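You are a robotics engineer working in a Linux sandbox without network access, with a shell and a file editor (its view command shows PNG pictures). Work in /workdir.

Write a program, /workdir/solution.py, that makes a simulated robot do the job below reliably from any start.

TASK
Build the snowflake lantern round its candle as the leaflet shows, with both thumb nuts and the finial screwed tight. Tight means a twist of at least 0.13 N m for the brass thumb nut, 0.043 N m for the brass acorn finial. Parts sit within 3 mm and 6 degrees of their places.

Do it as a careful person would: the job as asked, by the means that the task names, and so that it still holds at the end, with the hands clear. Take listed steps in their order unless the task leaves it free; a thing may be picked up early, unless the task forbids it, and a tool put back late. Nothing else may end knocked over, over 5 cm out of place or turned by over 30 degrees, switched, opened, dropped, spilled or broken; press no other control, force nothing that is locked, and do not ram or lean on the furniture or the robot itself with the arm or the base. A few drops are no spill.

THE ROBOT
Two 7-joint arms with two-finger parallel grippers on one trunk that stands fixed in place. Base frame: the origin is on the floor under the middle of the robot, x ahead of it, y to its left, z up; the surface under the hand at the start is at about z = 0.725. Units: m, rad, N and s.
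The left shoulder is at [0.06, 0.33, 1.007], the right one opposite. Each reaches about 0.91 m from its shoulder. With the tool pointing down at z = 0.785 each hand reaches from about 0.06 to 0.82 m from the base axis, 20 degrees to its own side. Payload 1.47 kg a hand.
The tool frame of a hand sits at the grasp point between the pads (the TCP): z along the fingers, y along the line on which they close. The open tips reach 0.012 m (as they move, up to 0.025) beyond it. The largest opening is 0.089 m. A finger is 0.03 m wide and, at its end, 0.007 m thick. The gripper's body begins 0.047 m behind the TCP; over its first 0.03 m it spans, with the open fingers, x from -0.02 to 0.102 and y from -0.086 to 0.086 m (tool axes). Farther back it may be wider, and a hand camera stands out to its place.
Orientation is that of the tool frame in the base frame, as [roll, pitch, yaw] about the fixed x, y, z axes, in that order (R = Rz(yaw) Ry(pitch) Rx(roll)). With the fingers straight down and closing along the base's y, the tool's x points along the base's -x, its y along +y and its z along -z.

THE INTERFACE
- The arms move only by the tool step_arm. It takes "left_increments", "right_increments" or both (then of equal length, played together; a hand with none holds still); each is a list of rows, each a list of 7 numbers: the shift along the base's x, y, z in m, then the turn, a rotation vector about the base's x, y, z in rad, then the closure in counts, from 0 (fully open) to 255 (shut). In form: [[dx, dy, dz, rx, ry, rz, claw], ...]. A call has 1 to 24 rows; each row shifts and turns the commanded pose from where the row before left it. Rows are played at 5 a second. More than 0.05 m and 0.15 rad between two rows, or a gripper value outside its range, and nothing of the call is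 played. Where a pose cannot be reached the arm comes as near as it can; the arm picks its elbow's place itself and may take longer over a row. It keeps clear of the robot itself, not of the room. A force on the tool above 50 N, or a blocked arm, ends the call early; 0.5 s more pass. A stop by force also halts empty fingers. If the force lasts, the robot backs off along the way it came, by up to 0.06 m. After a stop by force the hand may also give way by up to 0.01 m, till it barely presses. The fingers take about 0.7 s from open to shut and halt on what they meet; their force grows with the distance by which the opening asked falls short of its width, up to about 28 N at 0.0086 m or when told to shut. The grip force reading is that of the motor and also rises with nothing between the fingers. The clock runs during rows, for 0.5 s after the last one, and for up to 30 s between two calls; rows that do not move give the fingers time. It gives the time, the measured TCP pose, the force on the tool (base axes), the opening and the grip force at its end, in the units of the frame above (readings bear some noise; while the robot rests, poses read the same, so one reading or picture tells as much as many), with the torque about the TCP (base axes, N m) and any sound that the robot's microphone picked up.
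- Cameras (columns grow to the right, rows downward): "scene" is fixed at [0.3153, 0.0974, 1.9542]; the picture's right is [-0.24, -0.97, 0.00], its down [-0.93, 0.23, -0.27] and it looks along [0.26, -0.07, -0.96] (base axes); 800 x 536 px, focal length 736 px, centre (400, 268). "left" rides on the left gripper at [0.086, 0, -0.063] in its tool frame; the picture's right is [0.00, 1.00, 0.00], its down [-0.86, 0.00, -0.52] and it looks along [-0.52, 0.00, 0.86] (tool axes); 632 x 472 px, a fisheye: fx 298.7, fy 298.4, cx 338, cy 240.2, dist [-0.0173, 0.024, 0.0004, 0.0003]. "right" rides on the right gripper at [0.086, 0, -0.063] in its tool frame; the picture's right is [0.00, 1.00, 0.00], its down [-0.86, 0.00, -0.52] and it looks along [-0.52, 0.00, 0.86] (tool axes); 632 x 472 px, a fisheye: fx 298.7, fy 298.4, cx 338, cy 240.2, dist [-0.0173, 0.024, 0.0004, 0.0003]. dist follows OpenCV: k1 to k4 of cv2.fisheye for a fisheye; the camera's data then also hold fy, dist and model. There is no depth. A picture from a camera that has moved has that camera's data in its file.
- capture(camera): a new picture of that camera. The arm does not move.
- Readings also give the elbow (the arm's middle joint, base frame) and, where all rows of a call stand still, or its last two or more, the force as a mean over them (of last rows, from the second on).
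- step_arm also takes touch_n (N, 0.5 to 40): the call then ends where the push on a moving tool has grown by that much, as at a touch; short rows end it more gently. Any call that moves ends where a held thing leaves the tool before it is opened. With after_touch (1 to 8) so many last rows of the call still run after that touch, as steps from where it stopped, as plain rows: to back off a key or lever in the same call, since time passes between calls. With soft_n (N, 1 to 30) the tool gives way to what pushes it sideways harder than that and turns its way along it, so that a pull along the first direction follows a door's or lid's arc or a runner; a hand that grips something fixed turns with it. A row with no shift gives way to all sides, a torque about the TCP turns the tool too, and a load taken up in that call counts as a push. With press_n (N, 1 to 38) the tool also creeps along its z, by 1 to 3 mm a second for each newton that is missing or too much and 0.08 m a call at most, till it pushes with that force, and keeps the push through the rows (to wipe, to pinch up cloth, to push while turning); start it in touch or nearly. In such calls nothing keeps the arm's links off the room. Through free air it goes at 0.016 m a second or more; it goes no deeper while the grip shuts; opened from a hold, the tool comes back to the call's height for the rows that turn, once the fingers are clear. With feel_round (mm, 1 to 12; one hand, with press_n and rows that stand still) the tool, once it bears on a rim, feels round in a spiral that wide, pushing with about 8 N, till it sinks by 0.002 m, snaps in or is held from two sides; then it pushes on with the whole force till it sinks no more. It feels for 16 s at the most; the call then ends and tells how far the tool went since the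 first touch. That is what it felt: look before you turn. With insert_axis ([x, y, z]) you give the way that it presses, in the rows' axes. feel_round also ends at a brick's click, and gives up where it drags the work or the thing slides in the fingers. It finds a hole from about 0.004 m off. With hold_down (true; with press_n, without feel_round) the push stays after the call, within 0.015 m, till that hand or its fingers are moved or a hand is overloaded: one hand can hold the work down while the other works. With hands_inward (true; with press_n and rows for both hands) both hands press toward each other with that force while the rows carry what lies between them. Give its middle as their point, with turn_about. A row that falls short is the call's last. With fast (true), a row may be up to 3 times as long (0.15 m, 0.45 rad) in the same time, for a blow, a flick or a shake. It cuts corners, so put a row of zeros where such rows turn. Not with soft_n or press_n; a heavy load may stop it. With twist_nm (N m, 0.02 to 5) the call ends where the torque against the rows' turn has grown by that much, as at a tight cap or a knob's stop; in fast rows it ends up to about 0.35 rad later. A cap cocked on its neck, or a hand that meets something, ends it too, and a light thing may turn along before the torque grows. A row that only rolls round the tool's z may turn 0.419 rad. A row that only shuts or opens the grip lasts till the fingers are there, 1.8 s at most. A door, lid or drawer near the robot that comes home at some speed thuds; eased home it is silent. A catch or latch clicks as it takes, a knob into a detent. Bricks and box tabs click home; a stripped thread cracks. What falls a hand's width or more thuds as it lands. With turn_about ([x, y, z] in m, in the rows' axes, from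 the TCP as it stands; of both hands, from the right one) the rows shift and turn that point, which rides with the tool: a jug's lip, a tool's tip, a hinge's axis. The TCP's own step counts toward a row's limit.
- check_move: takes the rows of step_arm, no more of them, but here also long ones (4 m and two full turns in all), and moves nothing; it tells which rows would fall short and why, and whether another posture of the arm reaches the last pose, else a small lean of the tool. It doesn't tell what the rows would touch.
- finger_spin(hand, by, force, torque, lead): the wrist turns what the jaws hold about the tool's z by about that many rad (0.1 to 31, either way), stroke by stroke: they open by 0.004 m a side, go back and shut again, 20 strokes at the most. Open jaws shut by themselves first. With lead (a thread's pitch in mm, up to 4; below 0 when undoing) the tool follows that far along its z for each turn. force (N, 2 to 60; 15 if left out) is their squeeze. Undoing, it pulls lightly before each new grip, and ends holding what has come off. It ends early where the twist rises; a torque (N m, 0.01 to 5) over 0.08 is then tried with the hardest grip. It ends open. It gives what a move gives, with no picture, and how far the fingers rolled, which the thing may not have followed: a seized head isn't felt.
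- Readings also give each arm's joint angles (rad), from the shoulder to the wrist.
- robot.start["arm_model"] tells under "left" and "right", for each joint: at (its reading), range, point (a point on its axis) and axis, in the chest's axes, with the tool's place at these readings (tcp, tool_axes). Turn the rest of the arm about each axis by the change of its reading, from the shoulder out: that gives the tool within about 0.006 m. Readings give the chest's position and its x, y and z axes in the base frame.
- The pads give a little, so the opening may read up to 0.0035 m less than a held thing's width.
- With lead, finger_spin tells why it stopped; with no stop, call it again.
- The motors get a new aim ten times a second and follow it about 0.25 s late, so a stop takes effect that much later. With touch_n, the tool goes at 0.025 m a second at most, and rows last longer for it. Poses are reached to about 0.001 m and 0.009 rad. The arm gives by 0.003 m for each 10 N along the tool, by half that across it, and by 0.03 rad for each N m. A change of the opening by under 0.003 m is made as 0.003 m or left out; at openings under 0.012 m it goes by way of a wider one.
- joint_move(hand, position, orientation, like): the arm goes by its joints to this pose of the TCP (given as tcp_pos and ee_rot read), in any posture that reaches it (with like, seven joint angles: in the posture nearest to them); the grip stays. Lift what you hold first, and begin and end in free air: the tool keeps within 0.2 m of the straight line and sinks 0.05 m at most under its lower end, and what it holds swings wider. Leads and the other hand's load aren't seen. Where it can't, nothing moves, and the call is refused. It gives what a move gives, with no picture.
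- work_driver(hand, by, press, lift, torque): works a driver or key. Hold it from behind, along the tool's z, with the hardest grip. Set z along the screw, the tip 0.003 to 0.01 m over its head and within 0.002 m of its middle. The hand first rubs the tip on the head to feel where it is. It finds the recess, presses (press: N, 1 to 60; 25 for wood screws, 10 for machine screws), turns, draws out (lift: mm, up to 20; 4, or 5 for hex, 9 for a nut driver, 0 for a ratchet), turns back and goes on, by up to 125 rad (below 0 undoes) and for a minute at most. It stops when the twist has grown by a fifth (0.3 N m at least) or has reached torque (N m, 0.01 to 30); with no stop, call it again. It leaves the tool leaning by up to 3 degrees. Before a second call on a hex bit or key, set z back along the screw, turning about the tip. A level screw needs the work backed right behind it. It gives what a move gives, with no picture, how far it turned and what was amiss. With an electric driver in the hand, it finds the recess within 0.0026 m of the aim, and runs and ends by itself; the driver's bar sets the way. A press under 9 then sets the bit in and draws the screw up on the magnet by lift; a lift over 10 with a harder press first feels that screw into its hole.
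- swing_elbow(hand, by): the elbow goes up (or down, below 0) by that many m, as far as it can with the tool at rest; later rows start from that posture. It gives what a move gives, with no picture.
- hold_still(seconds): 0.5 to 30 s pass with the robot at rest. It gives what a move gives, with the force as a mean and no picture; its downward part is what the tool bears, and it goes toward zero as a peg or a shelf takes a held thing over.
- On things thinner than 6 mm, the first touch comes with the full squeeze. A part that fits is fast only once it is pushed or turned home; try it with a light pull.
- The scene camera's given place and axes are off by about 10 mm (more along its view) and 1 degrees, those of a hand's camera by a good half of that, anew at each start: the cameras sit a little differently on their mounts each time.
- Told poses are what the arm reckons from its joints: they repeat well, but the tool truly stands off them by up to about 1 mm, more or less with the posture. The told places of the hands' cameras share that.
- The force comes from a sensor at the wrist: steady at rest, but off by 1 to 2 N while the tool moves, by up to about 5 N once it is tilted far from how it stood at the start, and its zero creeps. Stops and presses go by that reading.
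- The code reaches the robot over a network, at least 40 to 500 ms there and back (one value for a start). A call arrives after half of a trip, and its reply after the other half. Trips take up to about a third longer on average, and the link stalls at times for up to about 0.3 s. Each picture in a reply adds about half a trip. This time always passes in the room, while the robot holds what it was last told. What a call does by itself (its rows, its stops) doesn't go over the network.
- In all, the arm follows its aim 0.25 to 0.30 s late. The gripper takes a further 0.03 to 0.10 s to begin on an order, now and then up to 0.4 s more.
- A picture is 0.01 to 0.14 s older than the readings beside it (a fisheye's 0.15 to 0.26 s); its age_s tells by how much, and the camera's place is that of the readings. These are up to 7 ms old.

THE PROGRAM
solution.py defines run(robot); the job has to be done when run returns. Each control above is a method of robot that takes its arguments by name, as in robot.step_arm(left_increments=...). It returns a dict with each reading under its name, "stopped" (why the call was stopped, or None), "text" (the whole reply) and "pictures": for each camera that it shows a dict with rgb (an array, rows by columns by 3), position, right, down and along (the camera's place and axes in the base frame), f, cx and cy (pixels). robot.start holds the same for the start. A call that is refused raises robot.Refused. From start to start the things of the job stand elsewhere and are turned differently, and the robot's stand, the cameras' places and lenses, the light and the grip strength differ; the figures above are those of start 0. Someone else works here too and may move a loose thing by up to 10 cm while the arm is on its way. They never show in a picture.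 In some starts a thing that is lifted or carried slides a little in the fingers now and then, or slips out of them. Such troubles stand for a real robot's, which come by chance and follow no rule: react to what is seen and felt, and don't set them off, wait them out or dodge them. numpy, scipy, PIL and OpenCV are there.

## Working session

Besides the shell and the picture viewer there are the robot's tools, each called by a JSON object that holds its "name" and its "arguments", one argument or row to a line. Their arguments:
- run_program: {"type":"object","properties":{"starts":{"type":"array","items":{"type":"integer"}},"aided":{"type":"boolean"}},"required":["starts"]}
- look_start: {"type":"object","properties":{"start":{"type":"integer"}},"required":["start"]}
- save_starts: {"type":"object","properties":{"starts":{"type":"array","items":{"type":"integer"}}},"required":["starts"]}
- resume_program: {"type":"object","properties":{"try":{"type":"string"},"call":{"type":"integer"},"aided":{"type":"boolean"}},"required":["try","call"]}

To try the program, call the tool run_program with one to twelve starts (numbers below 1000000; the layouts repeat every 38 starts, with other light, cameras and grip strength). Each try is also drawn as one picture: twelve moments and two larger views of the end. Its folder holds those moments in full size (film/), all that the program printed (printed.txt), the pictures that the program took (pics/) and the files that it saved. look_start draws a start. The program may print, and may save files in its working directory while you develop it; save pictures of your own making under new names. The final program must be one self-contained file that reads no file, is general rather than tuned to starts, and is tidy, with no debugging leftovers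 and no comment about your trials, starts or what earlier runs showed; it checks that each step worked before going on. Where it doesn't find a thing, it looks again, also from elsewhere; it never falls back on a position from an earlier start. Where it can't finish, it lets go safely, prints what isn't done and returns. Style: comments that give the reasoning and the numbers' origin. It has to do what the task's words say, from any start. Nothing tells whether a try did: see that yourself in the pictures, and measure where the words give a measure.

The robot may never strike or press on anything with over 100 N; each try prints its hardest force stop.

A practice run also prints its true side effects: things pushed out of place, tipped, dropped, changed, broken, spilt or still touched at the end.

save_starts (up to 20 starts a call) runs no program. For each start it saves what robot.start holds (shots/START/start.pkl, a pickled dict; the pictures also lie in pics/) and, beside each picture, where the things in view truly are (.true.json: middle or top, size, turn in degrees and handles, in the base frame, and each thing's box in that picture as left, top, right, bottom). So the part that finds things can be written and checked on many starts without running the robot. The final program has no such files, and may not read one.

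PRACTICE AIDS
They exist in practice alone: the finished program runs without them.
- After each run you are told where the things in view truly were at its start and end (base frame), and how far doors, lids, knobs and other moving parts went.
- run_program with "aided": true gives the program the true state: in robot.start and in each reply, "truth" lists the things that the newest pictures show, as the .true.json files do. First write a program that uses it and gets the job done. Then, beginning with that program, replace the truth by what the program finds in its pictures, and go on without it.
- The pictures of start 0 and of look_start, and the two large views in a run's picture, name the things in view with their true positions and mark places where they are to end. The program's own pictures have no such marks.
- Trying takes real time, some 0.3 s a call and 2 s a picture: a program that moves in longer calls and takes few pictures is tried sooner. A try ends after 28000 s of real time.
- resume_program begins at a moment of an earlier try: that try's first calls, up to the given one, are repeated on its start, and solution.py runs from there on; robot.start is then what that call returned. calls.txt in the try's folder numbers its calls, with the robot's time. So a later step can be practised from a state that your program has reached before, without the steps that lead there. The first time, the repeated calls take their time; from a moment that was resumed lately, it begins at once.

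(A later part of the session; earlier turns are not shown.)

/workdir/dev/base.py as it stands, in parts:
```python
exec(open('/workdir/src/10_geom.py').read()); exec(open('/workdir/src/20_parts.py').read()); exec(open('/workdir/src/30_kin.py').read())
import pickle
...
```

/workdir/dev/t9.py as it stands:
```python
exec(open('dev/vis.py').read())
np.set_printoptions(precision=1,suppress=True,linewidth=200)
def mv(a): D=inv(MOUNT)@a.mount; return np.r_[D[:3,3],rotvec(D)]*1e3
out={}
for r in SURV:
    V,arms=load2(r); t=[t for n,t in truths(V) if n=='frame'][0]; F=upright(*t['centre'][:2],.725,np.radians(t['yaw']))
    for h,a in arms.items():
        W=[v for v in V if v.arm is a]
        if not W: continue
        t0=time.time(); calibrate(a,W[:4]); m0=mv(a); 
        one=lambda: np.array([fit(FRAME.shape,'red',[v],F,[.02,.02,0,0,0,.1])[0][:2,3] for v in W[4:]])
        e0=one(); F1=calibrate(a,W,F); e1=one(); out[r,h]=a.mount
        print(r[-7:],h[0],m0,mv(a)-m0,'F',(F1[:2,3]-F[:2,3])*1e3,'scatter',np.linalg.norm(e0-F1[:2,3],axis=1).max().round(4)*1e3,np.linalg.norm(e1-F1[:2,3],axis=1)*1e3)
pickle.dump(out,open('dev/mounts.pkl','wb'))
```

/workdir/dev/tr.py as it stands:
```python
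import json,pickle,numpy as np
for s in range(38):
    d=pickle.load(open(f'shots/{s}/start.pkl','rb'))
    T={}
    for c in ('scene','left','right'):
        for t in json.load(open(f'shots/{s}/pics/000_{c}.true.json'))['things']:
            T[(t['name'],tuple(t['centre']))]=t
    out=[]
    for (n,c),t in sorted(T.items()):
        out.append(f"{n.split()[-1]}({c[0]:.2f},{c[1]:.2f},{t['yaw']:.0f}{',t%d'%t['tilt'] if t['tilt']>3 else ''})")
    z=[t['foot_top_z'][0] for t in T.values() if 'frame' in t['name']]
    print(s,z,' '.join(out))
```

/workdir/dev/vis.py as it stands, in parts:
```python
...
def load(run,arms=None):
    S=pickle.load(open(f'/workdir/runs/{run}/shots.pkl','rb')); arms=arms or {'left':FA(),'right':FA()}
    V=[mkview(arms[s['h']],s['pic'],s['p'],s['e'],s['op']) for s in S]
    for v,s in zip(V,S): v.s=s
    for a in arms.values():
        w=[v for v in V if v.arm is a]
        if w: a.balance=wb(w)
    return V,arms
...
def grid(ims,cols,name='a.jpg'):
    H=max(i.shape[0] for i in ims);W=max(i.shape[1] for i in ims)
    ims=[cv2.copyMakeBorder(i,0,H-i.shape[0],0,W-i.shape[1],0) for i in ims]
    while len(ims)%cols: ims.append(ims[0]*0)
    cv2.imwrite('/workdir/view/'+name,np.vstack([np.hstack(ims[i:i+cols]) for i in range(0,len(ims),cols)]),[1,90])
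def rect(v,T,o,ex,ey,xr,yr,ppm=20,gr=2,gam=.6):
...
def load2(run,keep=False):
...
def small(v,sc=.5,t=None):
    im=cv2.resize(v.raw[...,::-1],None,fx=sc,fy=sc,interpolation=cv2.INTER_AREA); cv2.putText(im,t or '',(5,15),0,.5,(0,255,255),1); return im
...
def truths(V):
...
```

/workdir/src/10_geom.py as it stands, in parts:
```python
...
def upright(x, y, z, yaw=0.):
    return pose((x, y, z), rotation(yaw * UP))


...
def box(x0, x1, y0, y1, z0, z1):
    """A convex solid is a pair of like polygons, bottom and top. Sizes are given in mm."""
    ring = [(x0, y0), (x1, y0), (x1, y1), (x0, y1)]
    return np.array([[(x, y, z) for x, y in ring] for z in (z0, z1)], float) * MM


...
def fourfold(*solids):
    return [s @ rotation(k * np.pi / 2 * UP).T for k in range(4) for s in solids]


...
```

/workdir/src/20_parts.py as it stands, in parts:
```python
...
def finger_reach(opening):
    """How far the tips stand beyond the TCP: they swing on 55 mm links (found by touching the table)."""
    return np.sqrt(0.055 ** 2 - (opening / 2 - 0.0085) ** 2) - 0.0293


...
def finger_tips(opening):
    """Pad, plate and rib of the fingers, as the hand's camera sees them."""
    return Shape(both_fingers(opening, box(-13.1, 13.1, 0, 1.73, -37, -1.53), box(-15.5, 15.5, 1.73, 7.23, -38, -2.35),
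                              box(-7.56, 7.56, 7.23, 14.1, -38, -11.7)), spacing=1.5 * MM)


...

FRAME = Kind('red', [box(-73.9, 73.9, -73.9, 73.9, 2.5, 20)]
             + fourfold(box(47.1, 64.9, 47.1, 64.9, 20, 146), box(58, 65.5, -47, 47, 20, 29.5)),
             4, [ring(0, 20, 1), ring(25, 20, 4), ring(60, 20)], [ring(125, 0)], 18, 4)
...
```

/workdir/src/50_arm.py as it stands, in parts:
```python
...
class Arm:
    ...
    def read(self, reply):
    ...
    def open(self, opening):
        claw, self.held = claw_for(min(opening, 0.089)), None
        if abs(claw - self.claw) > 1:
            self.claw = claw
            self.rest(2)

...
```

```bash
cd /workdir && python - <<'E'
s=open('src/20_parts.py').read()
s=s.replace('''    """How far the tips stand beyond the TCP: they swing on 55 mm links (found by touching the table)."""
    return np.sqrt(0.055 ** 2 - (opening / 2 - 0.0085) ** 2) - 0.0293''','''    """How far the tips stand beyond the TCP: they swing on 54 mm links (found by touching the table)."""
    return np.sqrt(0.05415 ** 2 - (opening / 2 - 0.00937) ** 2) - 0.02845''')
s=s.replace('''box(-13.1, 13.1, 0, 1.73, -37, -1.53), box(-15.5, 15.5, 1.73, 7.23, -38, -2.35),
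                              box(-7.56, 7.56, 7.23, 14.1, -38, -11.7))''','''box(-14.4, 13.4, 0, 1.2, -37, -2.53), box(-16, 16.1, 1.2, 7.02, -38, -3.55),
                              box(-8.1, 8.2, 7.02, 13.93, -38, -12.68))''')
s=s.replace('''[box(-73.9, 73.9, -73.9, 73.9, 2.5, 20)]
             + fourfold(box(47.1, 64.9, 47.1, 64.9, 20, 146), box(58, 65.5, -47, 47, 20, 29.5))''','''[box(-74, 74, -74, 74, 2.3, 20)]
             + fourfold(box(47.2, 65, 47.2, 65, 20, 146), box(58, 65.3, -47, 47, 20, 29.2))''')
open('src/20_parts.py','w').write(s)
E
time python dev/t9.py
```

```text
_start0 l [ 3.4  1.  -7.   3.2  1.6 14.1] [-0.2 -0.3  0.1 -3.5  0.9 -1.7] F [-1.   0.2] scatter 1.0 [0.3 0.1 0.3 0.1]
_start0 r [ -2.    5.3  -2.3   2.8 -10.5  -0.6] [-0.5 -0.5  0.2 -5.2  3.  -2.4] F [ 0.4 -0.1] scatter 1.2 [0.2 0.2 0.3 0.2]
_start2 l [ 0.8 -5.2 -1.   4.5 12.4  4.5] [-0.7 -0.3  0.3 -3.8  5.5 -1.5] F [ 0.4 -0.3] scatter 1.2 [0.  0.3 0.3 0.4]
_start2 r [ 0.2 -2.4 -2.1  6.   0.3  2.6] [ 0.  -0.3 -0.  -2.6 -0.2  0.4] F [0.4 0. ] scatter 0.6 [0.2 0.2 0.1 0.1]
start41 l [ 2.9  2.   5.   2.5  9.8 -0.3] [-0.  -0.6  0.1 -5.9  0.5  0. ] F [-0.7  0.6] scatter 1.1 [0.2 0.4 0.3 0.1]
start41 r [ 0.1  3.3 -5.3 -1.7 -5.2  1.7] [-0.1 -0.2  0.2 -1.9  0.5  0. ] F [-0.3  0.1] scatter 0.7 [0.2 0.1 0.1 0.1]
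start43 l [-1.4 -2.1 -4.6  7.2 10.2  1.2] [-0.3  0.  -0.   0.2  2.1 -2. ] F [0.3 0.4] scatter 0.2 [0.2 0.2 0.1 0.1]
start43 r [-3.7 -1.1 -1.9  5.7  1.2  6.5] [-0.4 -0.4  0.2 -3.8  3.4  0.2] F [ 0.2 -0. ] scatter 1.1 [0.1 0.1 0.1 0.2]
start47 l [  2.1   6.1  -8.7   1.   -7.6 -14.5] [ 0.4 -0.3  0.  -2.7 -2.1  1.8] F [-0.3 -0.2] scatter 0.8 [0.1 0.3 0.4 0.4]
start47 r [ 1.5  1.5 11.4 -4.7  1.5 -6.8] [-0.2 -0.7  0.2 -7.4  2.1 -0.5] F [-0.3  0.6] scatter 1.5 [0.2 0.1 0.2 0.3]
start50 l [-6.3  0.9  1.2  0.4  1.7 11.9] [ 0.2 -0.7  0.2 -6.9 -0.9  1.1] F [-0.2 -0.2] scatter 1.8 [0.4 0.2 0.2 0.7]
start50 r [ -1.5  -0.5 -10.3  -3.1  -6.1   1.8] [ 0.1 -0.9  0.3 -8.3 -0.7  1.5] F [-0.4 -0.6] scatter 2.0 [0.1 0.2 0.2 0.2]
start51 l [-0.7  2.4  5.2 -3.2  6.8  0.8] [-0.1 -0.7  0.2 -7.   1.3  0.3] F [ 0.  -0.2] scatter 1.5 [0.3 0.2 0.3 0.1]
start51 r [ 3.8 -1.6 -5.6  1.   6.2  7.6] [-0.2 -0.5 -0.  -4.3  2.2  0.3] F [ 0.4 -0. ] scatter 0.9 [0.3 0.3 0.2 0.4]
start53 l [-0.9  0.   7.9 -0.6  5.1  0.3] [-0.2 -0.5  0.3 -5.3  1.8 -0.2] F [-0.1 -0.5] scatter 1.3 [0.2 0.1 0.2 0.2]
start53 r [ 1.9 -2.7  0.7  3.1  5.8 -7.2] [-0.7 -0.4  0.3 -4.8  4.7 -2.4] F [-0.1 -0.5] scatter 1.3 [0.1 0.3 0.  0.1]
start56 l [ 3.4  0.7 -3.5  1.6 -1.5  0.6] [ 0.2 -0.5  0.1 -4.8 -1.3  0.1] F [-0.1  0.9] scatter 1.3 [0.4 0.2 0.1 0.2]
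start56 r [ 7.7 -1.6  2.1  2.1 11.4 -2. ] [-0.5 -0.3  0.1 -3.3  3.7 -0.8] F [-0.6  0.6] scatter 1.0 [0.2 0.2 0.2 0.1]
start59 l [ -2.4   1.1   7.1   1.8  -1.  -11. ] [-0.1 -0.3  0.2 -4.   0.9 -0.3] F [-0.6 -0.7] scatter 1.1 [0.1 0.  0.3 0.2]
start59 r [ 2.   4.6 -4.2 -0.5 -2.4  1.5] [-0.1 -0.6  0.2 -6.   1.3  0.4] F [-0.8 -0.9] scatter 1.4 [0.2 0.2 0.3 0.1]
start64 l [6.4 1.1 5.5 3.5 5.6 2.6] [-0.1 -0.3  0.1 -3.7  1.  -0.5] F [0.  0.4] scatter 0.8 [0.4 0.2 0.1 0.2]
start64 r [-3.2  0.3 10.7  6.2  4.  -0.8] [-0.1 -0.3  0.1 -4.2  1.3  0.1] F [-0.  0.] scatter 1.1 [0.3 0.1 0.3 0.2]
start67 l [ 4.1 -0.7 -2.1  1.7  7.3  6.7] [-0.1 -0.5  0.  -4.5  1.  -0.3] F [-0.3 -0.2] scatter 1.1 [0.1 0.2 0.1 0.2]
start67 r [-0.1 -0.7  5.3  3.1 -0.7 -1. ] [-0.1  0.   0.   0.2  1.1  0.5] F [-0.6 -0.3] scatter 0.5 [0.1 0.2 0.3 0.3]
start72 l [ 8.3  1.8  4.7  3.9 -1.5 -2.4] [ 0.1 -0.6  0.4 -6.7  0.1  2.7] F [0.2 0.8] scatter 1.9 [0.3 0.2 0.2 0.1]
start74 l [ 8.  -7.1  9.6  6.6  8.  -3.8] [-0.3 -0.1  0.1 -1.5  2.5 -0.4] F [0.4 0.3] scatter 0.7 [0.1 0.2 0.2 0.4]
start74 r [ 0.5 -3.9  4.5  1.9 -1.  -1.7] [-0.3 -0.7  0.4 -7.5  2.  -1.9] F [0.  1.3] scatter 1.5 [0.2 0.  0.1 0.2]
real	0m30.083s
user	0m29.506s
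sys	0m0.245s
```

```bash
cd /workdir && python - <<'E'
exec(open('dev/vis.py').read())
V,_=load2('022_start50'); W=[v for v in V if v.s['tag']=='survey']
grid([small(v,.62) for v in W]+[small(v,.62) for v in V[4:8]],4)
E
python dev/tr.py | sed 's/pane([^)]*) //g' | cut -c1-230
```

```text
0 [0.725] finial(0.43,0.01,121,t85) nut(0.61,-0.33,-79) nut(0.65,-0.20,110) candle(0.73,-0.14,-40) roof(0.74,0.37,-105) frame(0.64,0.01,-100) rim(0.77,-0.36,-57) pane(0.74,0.22,-76)
1 [0.725] finial(0.74,0.27,-176,t85) nut(0.53,-0.21,164) nut(0.68,-0.02,-160) candle(0.67,-0.18,-38) roof(0.60,0.36,100) holder(0.49,0.16,-119) frame(0.57,-0.04,-88) rim(0.58,-0.38,-47) pane(0.55,0.13,-119)
2 [0.725] finial(0.50,-0.04,156,t85) nut(0.56,-0.42,-123) nut(0.72,-0.28,44) candle(0.66,-0.34,-5) roof(0.69,0.22,-85) frame(0.56,-0.18,-64) rim(0.76,-0.53,-13) pane(0.74,0.04,-90)
3 [0.725] finial(0.71,0.15,-180,t85) nut(0.38,-0.10,-92) nut(0.48,-0.01,119) candle(0.58,-0.01,-1) roof(0.42,0.49,77) holder(0.66,0.33,-90) frame(0.52,0.13,-102) rim(0.75,-0.23,45) pane(0.73,0.33,-90)
4 [0.725] finial(0.49,0.16,-58,t85) nut(0.48,-0.09,-62) nut(0.74,-0.18,-65) candle(0.69,-0.02,-178) roof(0.61,0.49,86) frame(0.62,0.11,-100) rim(0.59,-0.25,12) pane(0.75,0.30,-105)
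5 [0.725] finial(0.70,0.31,-62,t85) nut(0.56,-0.07,-125) nut(0.65,-0.01,149) candle(0.59,-0.14,9) roof(0.81,0.34,90) holder(0.65,0.11,-83) frame(0.40,-0.13,15) rim(0.64,-0.37,11) pane(0.72,0.12,-83)
6 [0.725] finial(0.58,0.35,-172,t85) nut(0.46,-0.19,160) nut(0.70,-0.13,112) candle(0.67,-0.05,57) roof(0.80,0.42,-105) holder(0.64,0.23,-97) frame(0.52,-0.01,56) rim(0.74,-0.34,154) pane(0.70,0.22,-97)
7 [0.725] finial(0.74,0.40,154,t85) nut(0.48,0.09,22) nut(0.62,-0.08,-74) candle(0.53,-0.10,-3) roof(0.56,0.40,93) holder(0.58,0.22,-89) frame(0.62,0.04,79) rim(0.62,-0.30,16) leaflet(0.84,0.02,-85) pane(0.65,0.22,-89)
8 [0.725] finial(0.82,0.34,-99,t85) nut(0.44,-0.12,-157) nut(0.69,-0.21,-33) candle(0.46,-0.25,168) roof(0.55,0.44,-55) frame(0.61,0.05,-167) rim(0.66,-0.36,-46) pane(0.73,0.26,-95)
9 [0.725] finial(0.62,0.30,138,t85) nut(0.69,-0.15,-49) nut(0.77,0.13,178) candle(0.76,-0.01,36) roof(0.71,0.46,164) holder(0.63,0.17,-97) frame(0.60,-0.02,-108) rim(0.73,-0.30,103) pane(0.70,0.16,-97)
10 [0.725] finial(0.75,0.18,-27,t85) nut(0.44,0.08,39) nut(0.57,-0.26,-142) candle(0.66,-0.19,-179) roof(0.78,0.29,-29) frame(0.53,-0.11,-93) rim(0.60,-0.40,47) pane(0.66,0.13,-90)
11 [0.725] finial(0.56,0.37,-135,t85) nut(0.62,-0.16,-79) nut(0.73,-0.06,-55) candle(0.67,0.09,-34) roof(0.70,0.45,38) holder(0.61,0.23,-87) frame(0.47,-0.02,-111) rim(0.73,-0.29,108) pane(0.68,0.24,-87)
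12 [0.725] finial(0.40,0.14,-12,t85) nut(0.63,-0.33,98) nut(0.84,-0.35,-126) candle(0.61,0.02,4) roof(0.60,0.28,173) holder(0.64,0.13,-90) frame(0.57,-0.14,70) rim(0.51,-0.41,-163) pane(0.71,0.13,-90)
13 [0.725] finial(0.71,0.39,42,t85) nut(0.70,-0.08,-151) nut(0.74,-0.03,-5) candle(0.70,-0.15,-176) roof(0.84,0.35,90) holder(0.64,0.24,-105) frame(0.60,0.05,-83) rim(0.69,-0.33,33) pane(0.71,0.22,-105)
14 [0.725] finial(0.57,0.34,130,t85) nut(0.64,0.11,3) nut(0.66,-0.18,55) candle(0.74,0.04,-29) roof(0.43,0.37,146) holder(0.64,0.23,-91) frame(0.50,0.01,-169) rim(0.56,-0.31,-155) pane(0.71,0.22,-91)
15 [0.725] finial(0.58,0.25,84,t85) nut(0.52,-0.29,-38) nut(0.70,-0.25,-104) candle(0.42,-0.29,-32) roof(0.83,0.16,-128) holder(0.60,0.04,-95) frame(0.56,-0.14,-102) rim(0.55,-0.45,-92) pane(0.67,0.04,-95)
16 [0.725] finial(0.77,0.02,-139,t85) nut(0.40,-0.03,-107) nut(0.65,-0.19,21) candle(0.76,-0.19,49) roof(0.64,0.35,172) frame(0.62,-0.01,-98) rim(0.60,-0.32,-19) pane(0.70,0.18,-99)
17 [0.725] finial(0.61,0.04,12,t85) nut(0.55,-0.24,-54) nut(0.72,0.11,-116) candle(0.64,-0.09,-106) roof(0.54,0.48,-117) holder(0.56,0.24,-112) frame(0.46,-0.01,-13) rim(0.76,-0.27,90) pane(0.63,0.21,-112)
18 [0.725] finial(0.60,0.42,71,t85) nut(0.35,0.02,82) nut(0.71,-0.14,132) candle(0.51,-0.04,91) roof(0.81,0.39,-54) holder(0.55,0.25,-64) frame(0.64,0.00,82) rim(0.57,-0.23,-135) pane(0.61,0.28,-64)
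19 [0.725] finial(0.51,0.39,136,t85) nut(0.38,-0.34,-73) nut(0.43,-0.21,-60) candle(0.72,-0.07,-29) roof(0.73,0.39,-93) holder(0.64,0.15,-94) frame(0.57,-0.05,-61) rim(0.64,-0.25,-1) pane(0.71,0.15,-94)
20 [0.725] finial(0.51,0.33,10,t85) nut(0.42,-0.28,-176) nut(0.62,-0.03,-24) candle(0.59,-0.15,151) roof(0.74,0.29,-6) holder(0.53,0.17,-120) frame(0.45,-0.11,-93) rim(0.72,-0.36,-111) leaflet(0.82,-0.02,-82) pane(0.59,0.13,-120)
21 [0.725] finial(0.89,0.13,125,t85) nut(0.38,-0.28,-161) nut(0.69,-0.54,-176) candle(0.72,-0.29,-87) roof(0.67,0.30,-62) holder(0.53,0.05,-111) frame(0.56,-0.17,-156) rim(0.67,-0.41,84) pane(0.59,0.03,-111)
22 [0.725] finial(0.52,0.31,28,t85) nut(0.40,-0.10,-82) nut(0.67,-0.11,131) candle(0.53,-0.23,-9) roof(0.70,0.34,42) holder(0.59,0.11,-91) frame(0.56,-0.05,-86) rim(0.74,-0.32,-114) pane(0.66,0.11,-91)
23 [0.725] finial(0.71,0.32,103,t85) nut(0.71,-0.08,-167) nut(0.71,0.20,-160) candle(0.56,-0.10,-97) roof(0.77,0.46,57) holder(0.50,0.26,-71) frame(0.61,0.06,-93) rim(0.72,-0.33,39) pane(0.57,0.29,-71)
24 [0.725] finial(0.52,-0.01,177,t85) nut(0.45,-0.29,-168) nut(0.62,-0.19,57) candle(0.72,-0.22,5) roof(0.67,0.42,-64) holder(0.63,0.13,-85) frame(0.65,-0.05,-88) rim(0.71,-0.39,79) pane(0.70,0.14,-85)
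25 [0.725] finial(0.46,0.28,175,t85) nut(0.57,-0.16,-102) nut(0.65,0.07,-47) candle(0.56,-0.25,-122) roof(0.68,0.42,-15) holder(0.64,0.18,-90) frame(0.53,-0.03,-80) rim(0.72,-0.39,171) pane(0.71,0.18,-90)
26 [0.725] finial(0.46,0.24,-156,t85) nut(0.62,-0.11,174) nut(0.70,-0.03,1) candle(0.59,-0.05,150) roof(0.61,0.40,-42) frame(0.43,0.01,-76) rim(0.82,-0.28,3) pane(0.70,0.22,-98)
27 [0.725] finial(0.42,0.15,-165,t85) nut(0.38,-0.14,155) nut(0.71,-0.05,71) candle(0.65,-0.20,117) roof(0.69,0.34,-1) frame(0.46,0.00,-155) rim(0.71,-0.40,75) pane(0.71,0.18,-90)
28 [0.725] finial(0.73,0.17,-150,t85) nut(0.58,-0.16,-57) nut(0.75,-0.10,83) candle(0.50,-0.15,166) roof(0.81,0.41,-75) holder(0.53,0.26,-111) frame(0.60,0.03,-111) rim(0.71,-0.35,-68) pane(0.59,0.23,-111)
29 [0.725] finial(0.68,0.28,30,t85) nut(0.49,-0.32,-8) nut(0.59,-0.25,-177) candle(0.52,-0.05,160) roof(0.84,0.24,145) frame(0.70,-0.12,92) rim(0.69,-0.45,26) pane(0.70,0.09,-82)
30 [0.725] finial(0.48,0.00,-154,t85) nut(0.69,-0.25,-15) nut(0.70,-0.08,-177) candle(0.56,-0.35,34) roof(0.70,0.26,-49) frame(0.51,-0.18,75) rim(0.72,-0.49,2) pane(0.70,0.02,-100)
31 [0.725] finial(0.69,0.30,52,t85) nut(0.59,-0.24,-100) nut(0.65,-0.15,21) candle(0.45,-0.35,123) roof(0.49,0.32,74) frame(0.52,-0.09,-160) rim(0.73,-0.37,-123) pane(0.72,0.10,-99)
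32 [0.725] finial(0.55,0.35,-3,t85) nut(0.39,-0.24,100) nut(0.74,-0.13,111) candle(0.66,-0.17,139) roof(0.62,0.47,89) holder(0.54,0.23,-95) frame(0.56,0.01,-86) rim(0.76,-0.33,-93) pane(0.61,0.23,-95)
33 [0.725] finial(0.73,0.27,23,t85) nut(0.65,-0.12,-146) nut(0.67,-0.04,114) candle(0.69,-0.25,-16) roof(0.73,0.41,-43) holder(0.56,0.13,-75) frame(0.52,-0.08,96) rim(0.66,-0.42,12) pane(0.62,0.15,-75)
34 [0.725] finial(0.77,0.21,151,t85) nut(0.54,-0.07,103) nut(0.74,-0.19,169) candle(0.79,-0.25,175) roof(0.67,0.29,-171) frame(0.71,-0.07,5) rim(0.57,-0.27,-1) pane(0.70,0.12,-89)
35 [0.725] finial(0.62,0.32,38,t85) nut(0.49,-0.27,-115) nut(0.68,-0.14,5) candle(0.71,-0.21,-30) roof(0.77,0.38,-88) frame(0.51,-0.08,-142) rim(0.70,-0.40,164) pane(0.75,0.12,-108)
36 [0.725] finial(0.70,-0.09,91,t85) nut(0.67,-0.28,34) nut(0.67,-0.18,-72) candle(0.76,-0.28,174) roof(0.53,0.21,94) frame(0.52,-0.24,94) rim(0.72,-0.52,-111) pane(0.70,0.07,-80)
37 [0.725] finial(0.37,0.32,142,t85) nut(0.69,0.07,66) nut(0.73,0.09,-157) candle(0.57,-0.15,-145) roof(0.59,0.40,109) holder(0.66,0.24,-89) frame(0.54,0.04,-86) rim(0.76,-0.34,-39) pane(0.73,0.24,-89)
```

View /workdir/view/a.jpg

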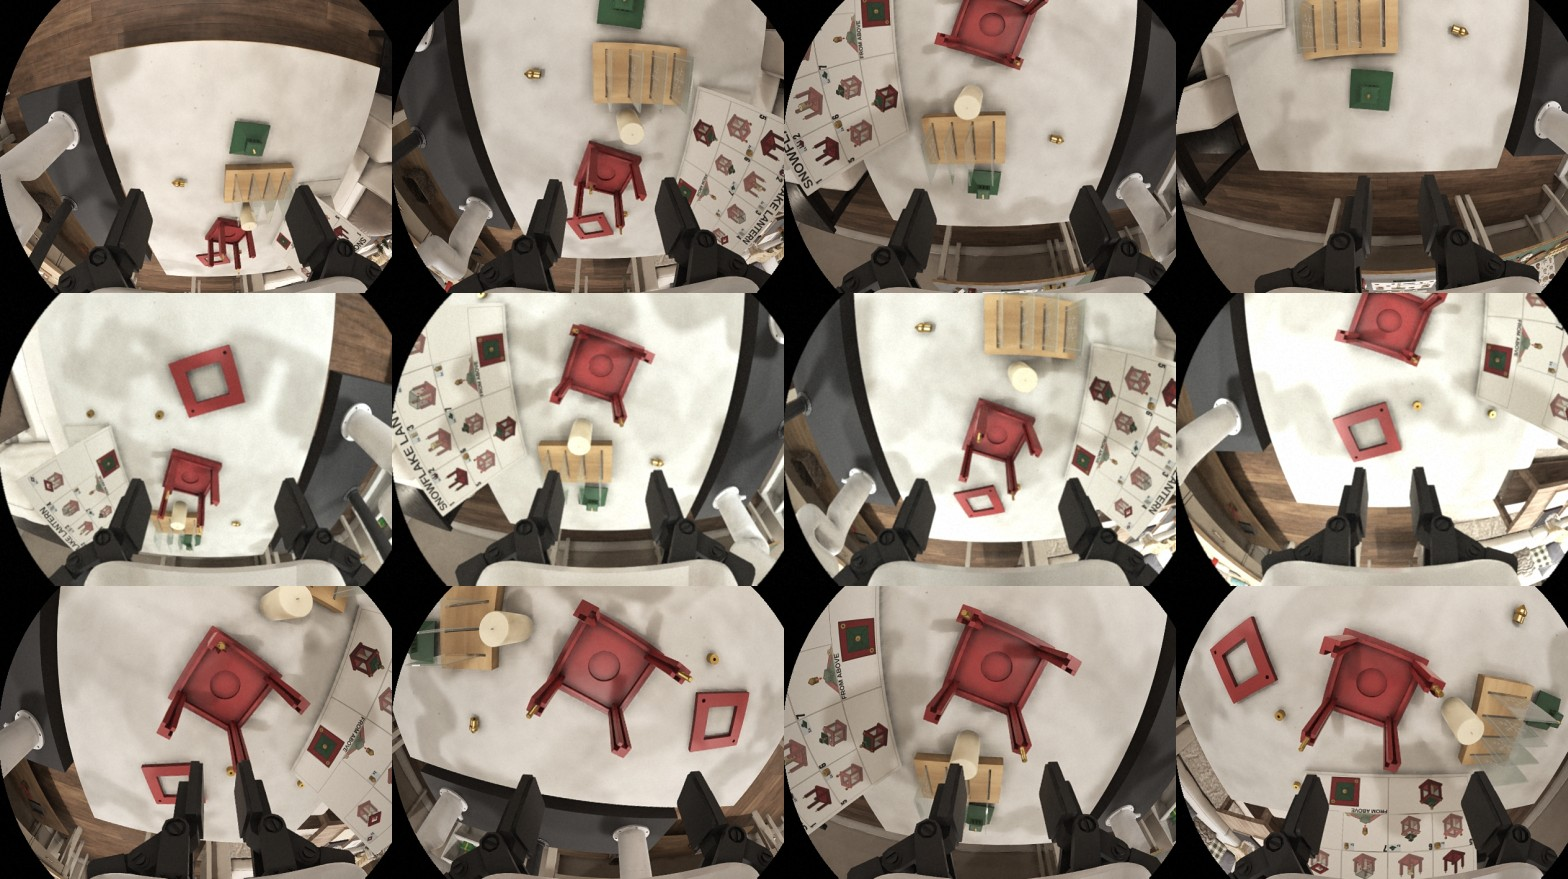

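```bash
cd /workdir && python - <<'E'
exec(open('dev/vis.py').read())
M=pickle.load(open('dev/mounts2.pkl','rb')); ims=[]
for r,ks in (('022_start50',(1,2,9,10)),('022_start47',(1,10))):
    r='/workdir/runs/'+r; V,arms=load2(r)
    for h,a in arms.items(): a.mount=M[r,h]
    t=[t for n,t in truths(V) if n=='leaflet'][0]; print(t)
    T=upright(*t['centre'][:2],.725,np.radians(t['yaw']+90)); a=np.radians(26)
    for k in ks: ims.append(rect(V[k],T,(-96.5,0,0),-Y,np.cos(a)*Z+np.sin(a)*X,(-240,240),(-20,320),ppm=1.1,gr=40,gam=1.5))
grid(ims,3)
E
```

```text
{'name': 'snowflake lantern leaflet', 'centre': [0.882, -0.099, 0.858], 'size': [0.42, 0.193, 0.265], 'yaw': -90.0, 'tilt': 0, 'foot_top_z': [0.725, 0.99]}
{'name': 'snowflake lantern leaflet', 'centre': [0.917, 0.03, 0.858], 'size': [0.42, 0.193, 0.265], 'yaw': -89.0, 'tilt': 0, 'foot_top_z': [0.725, 0.99]}
```

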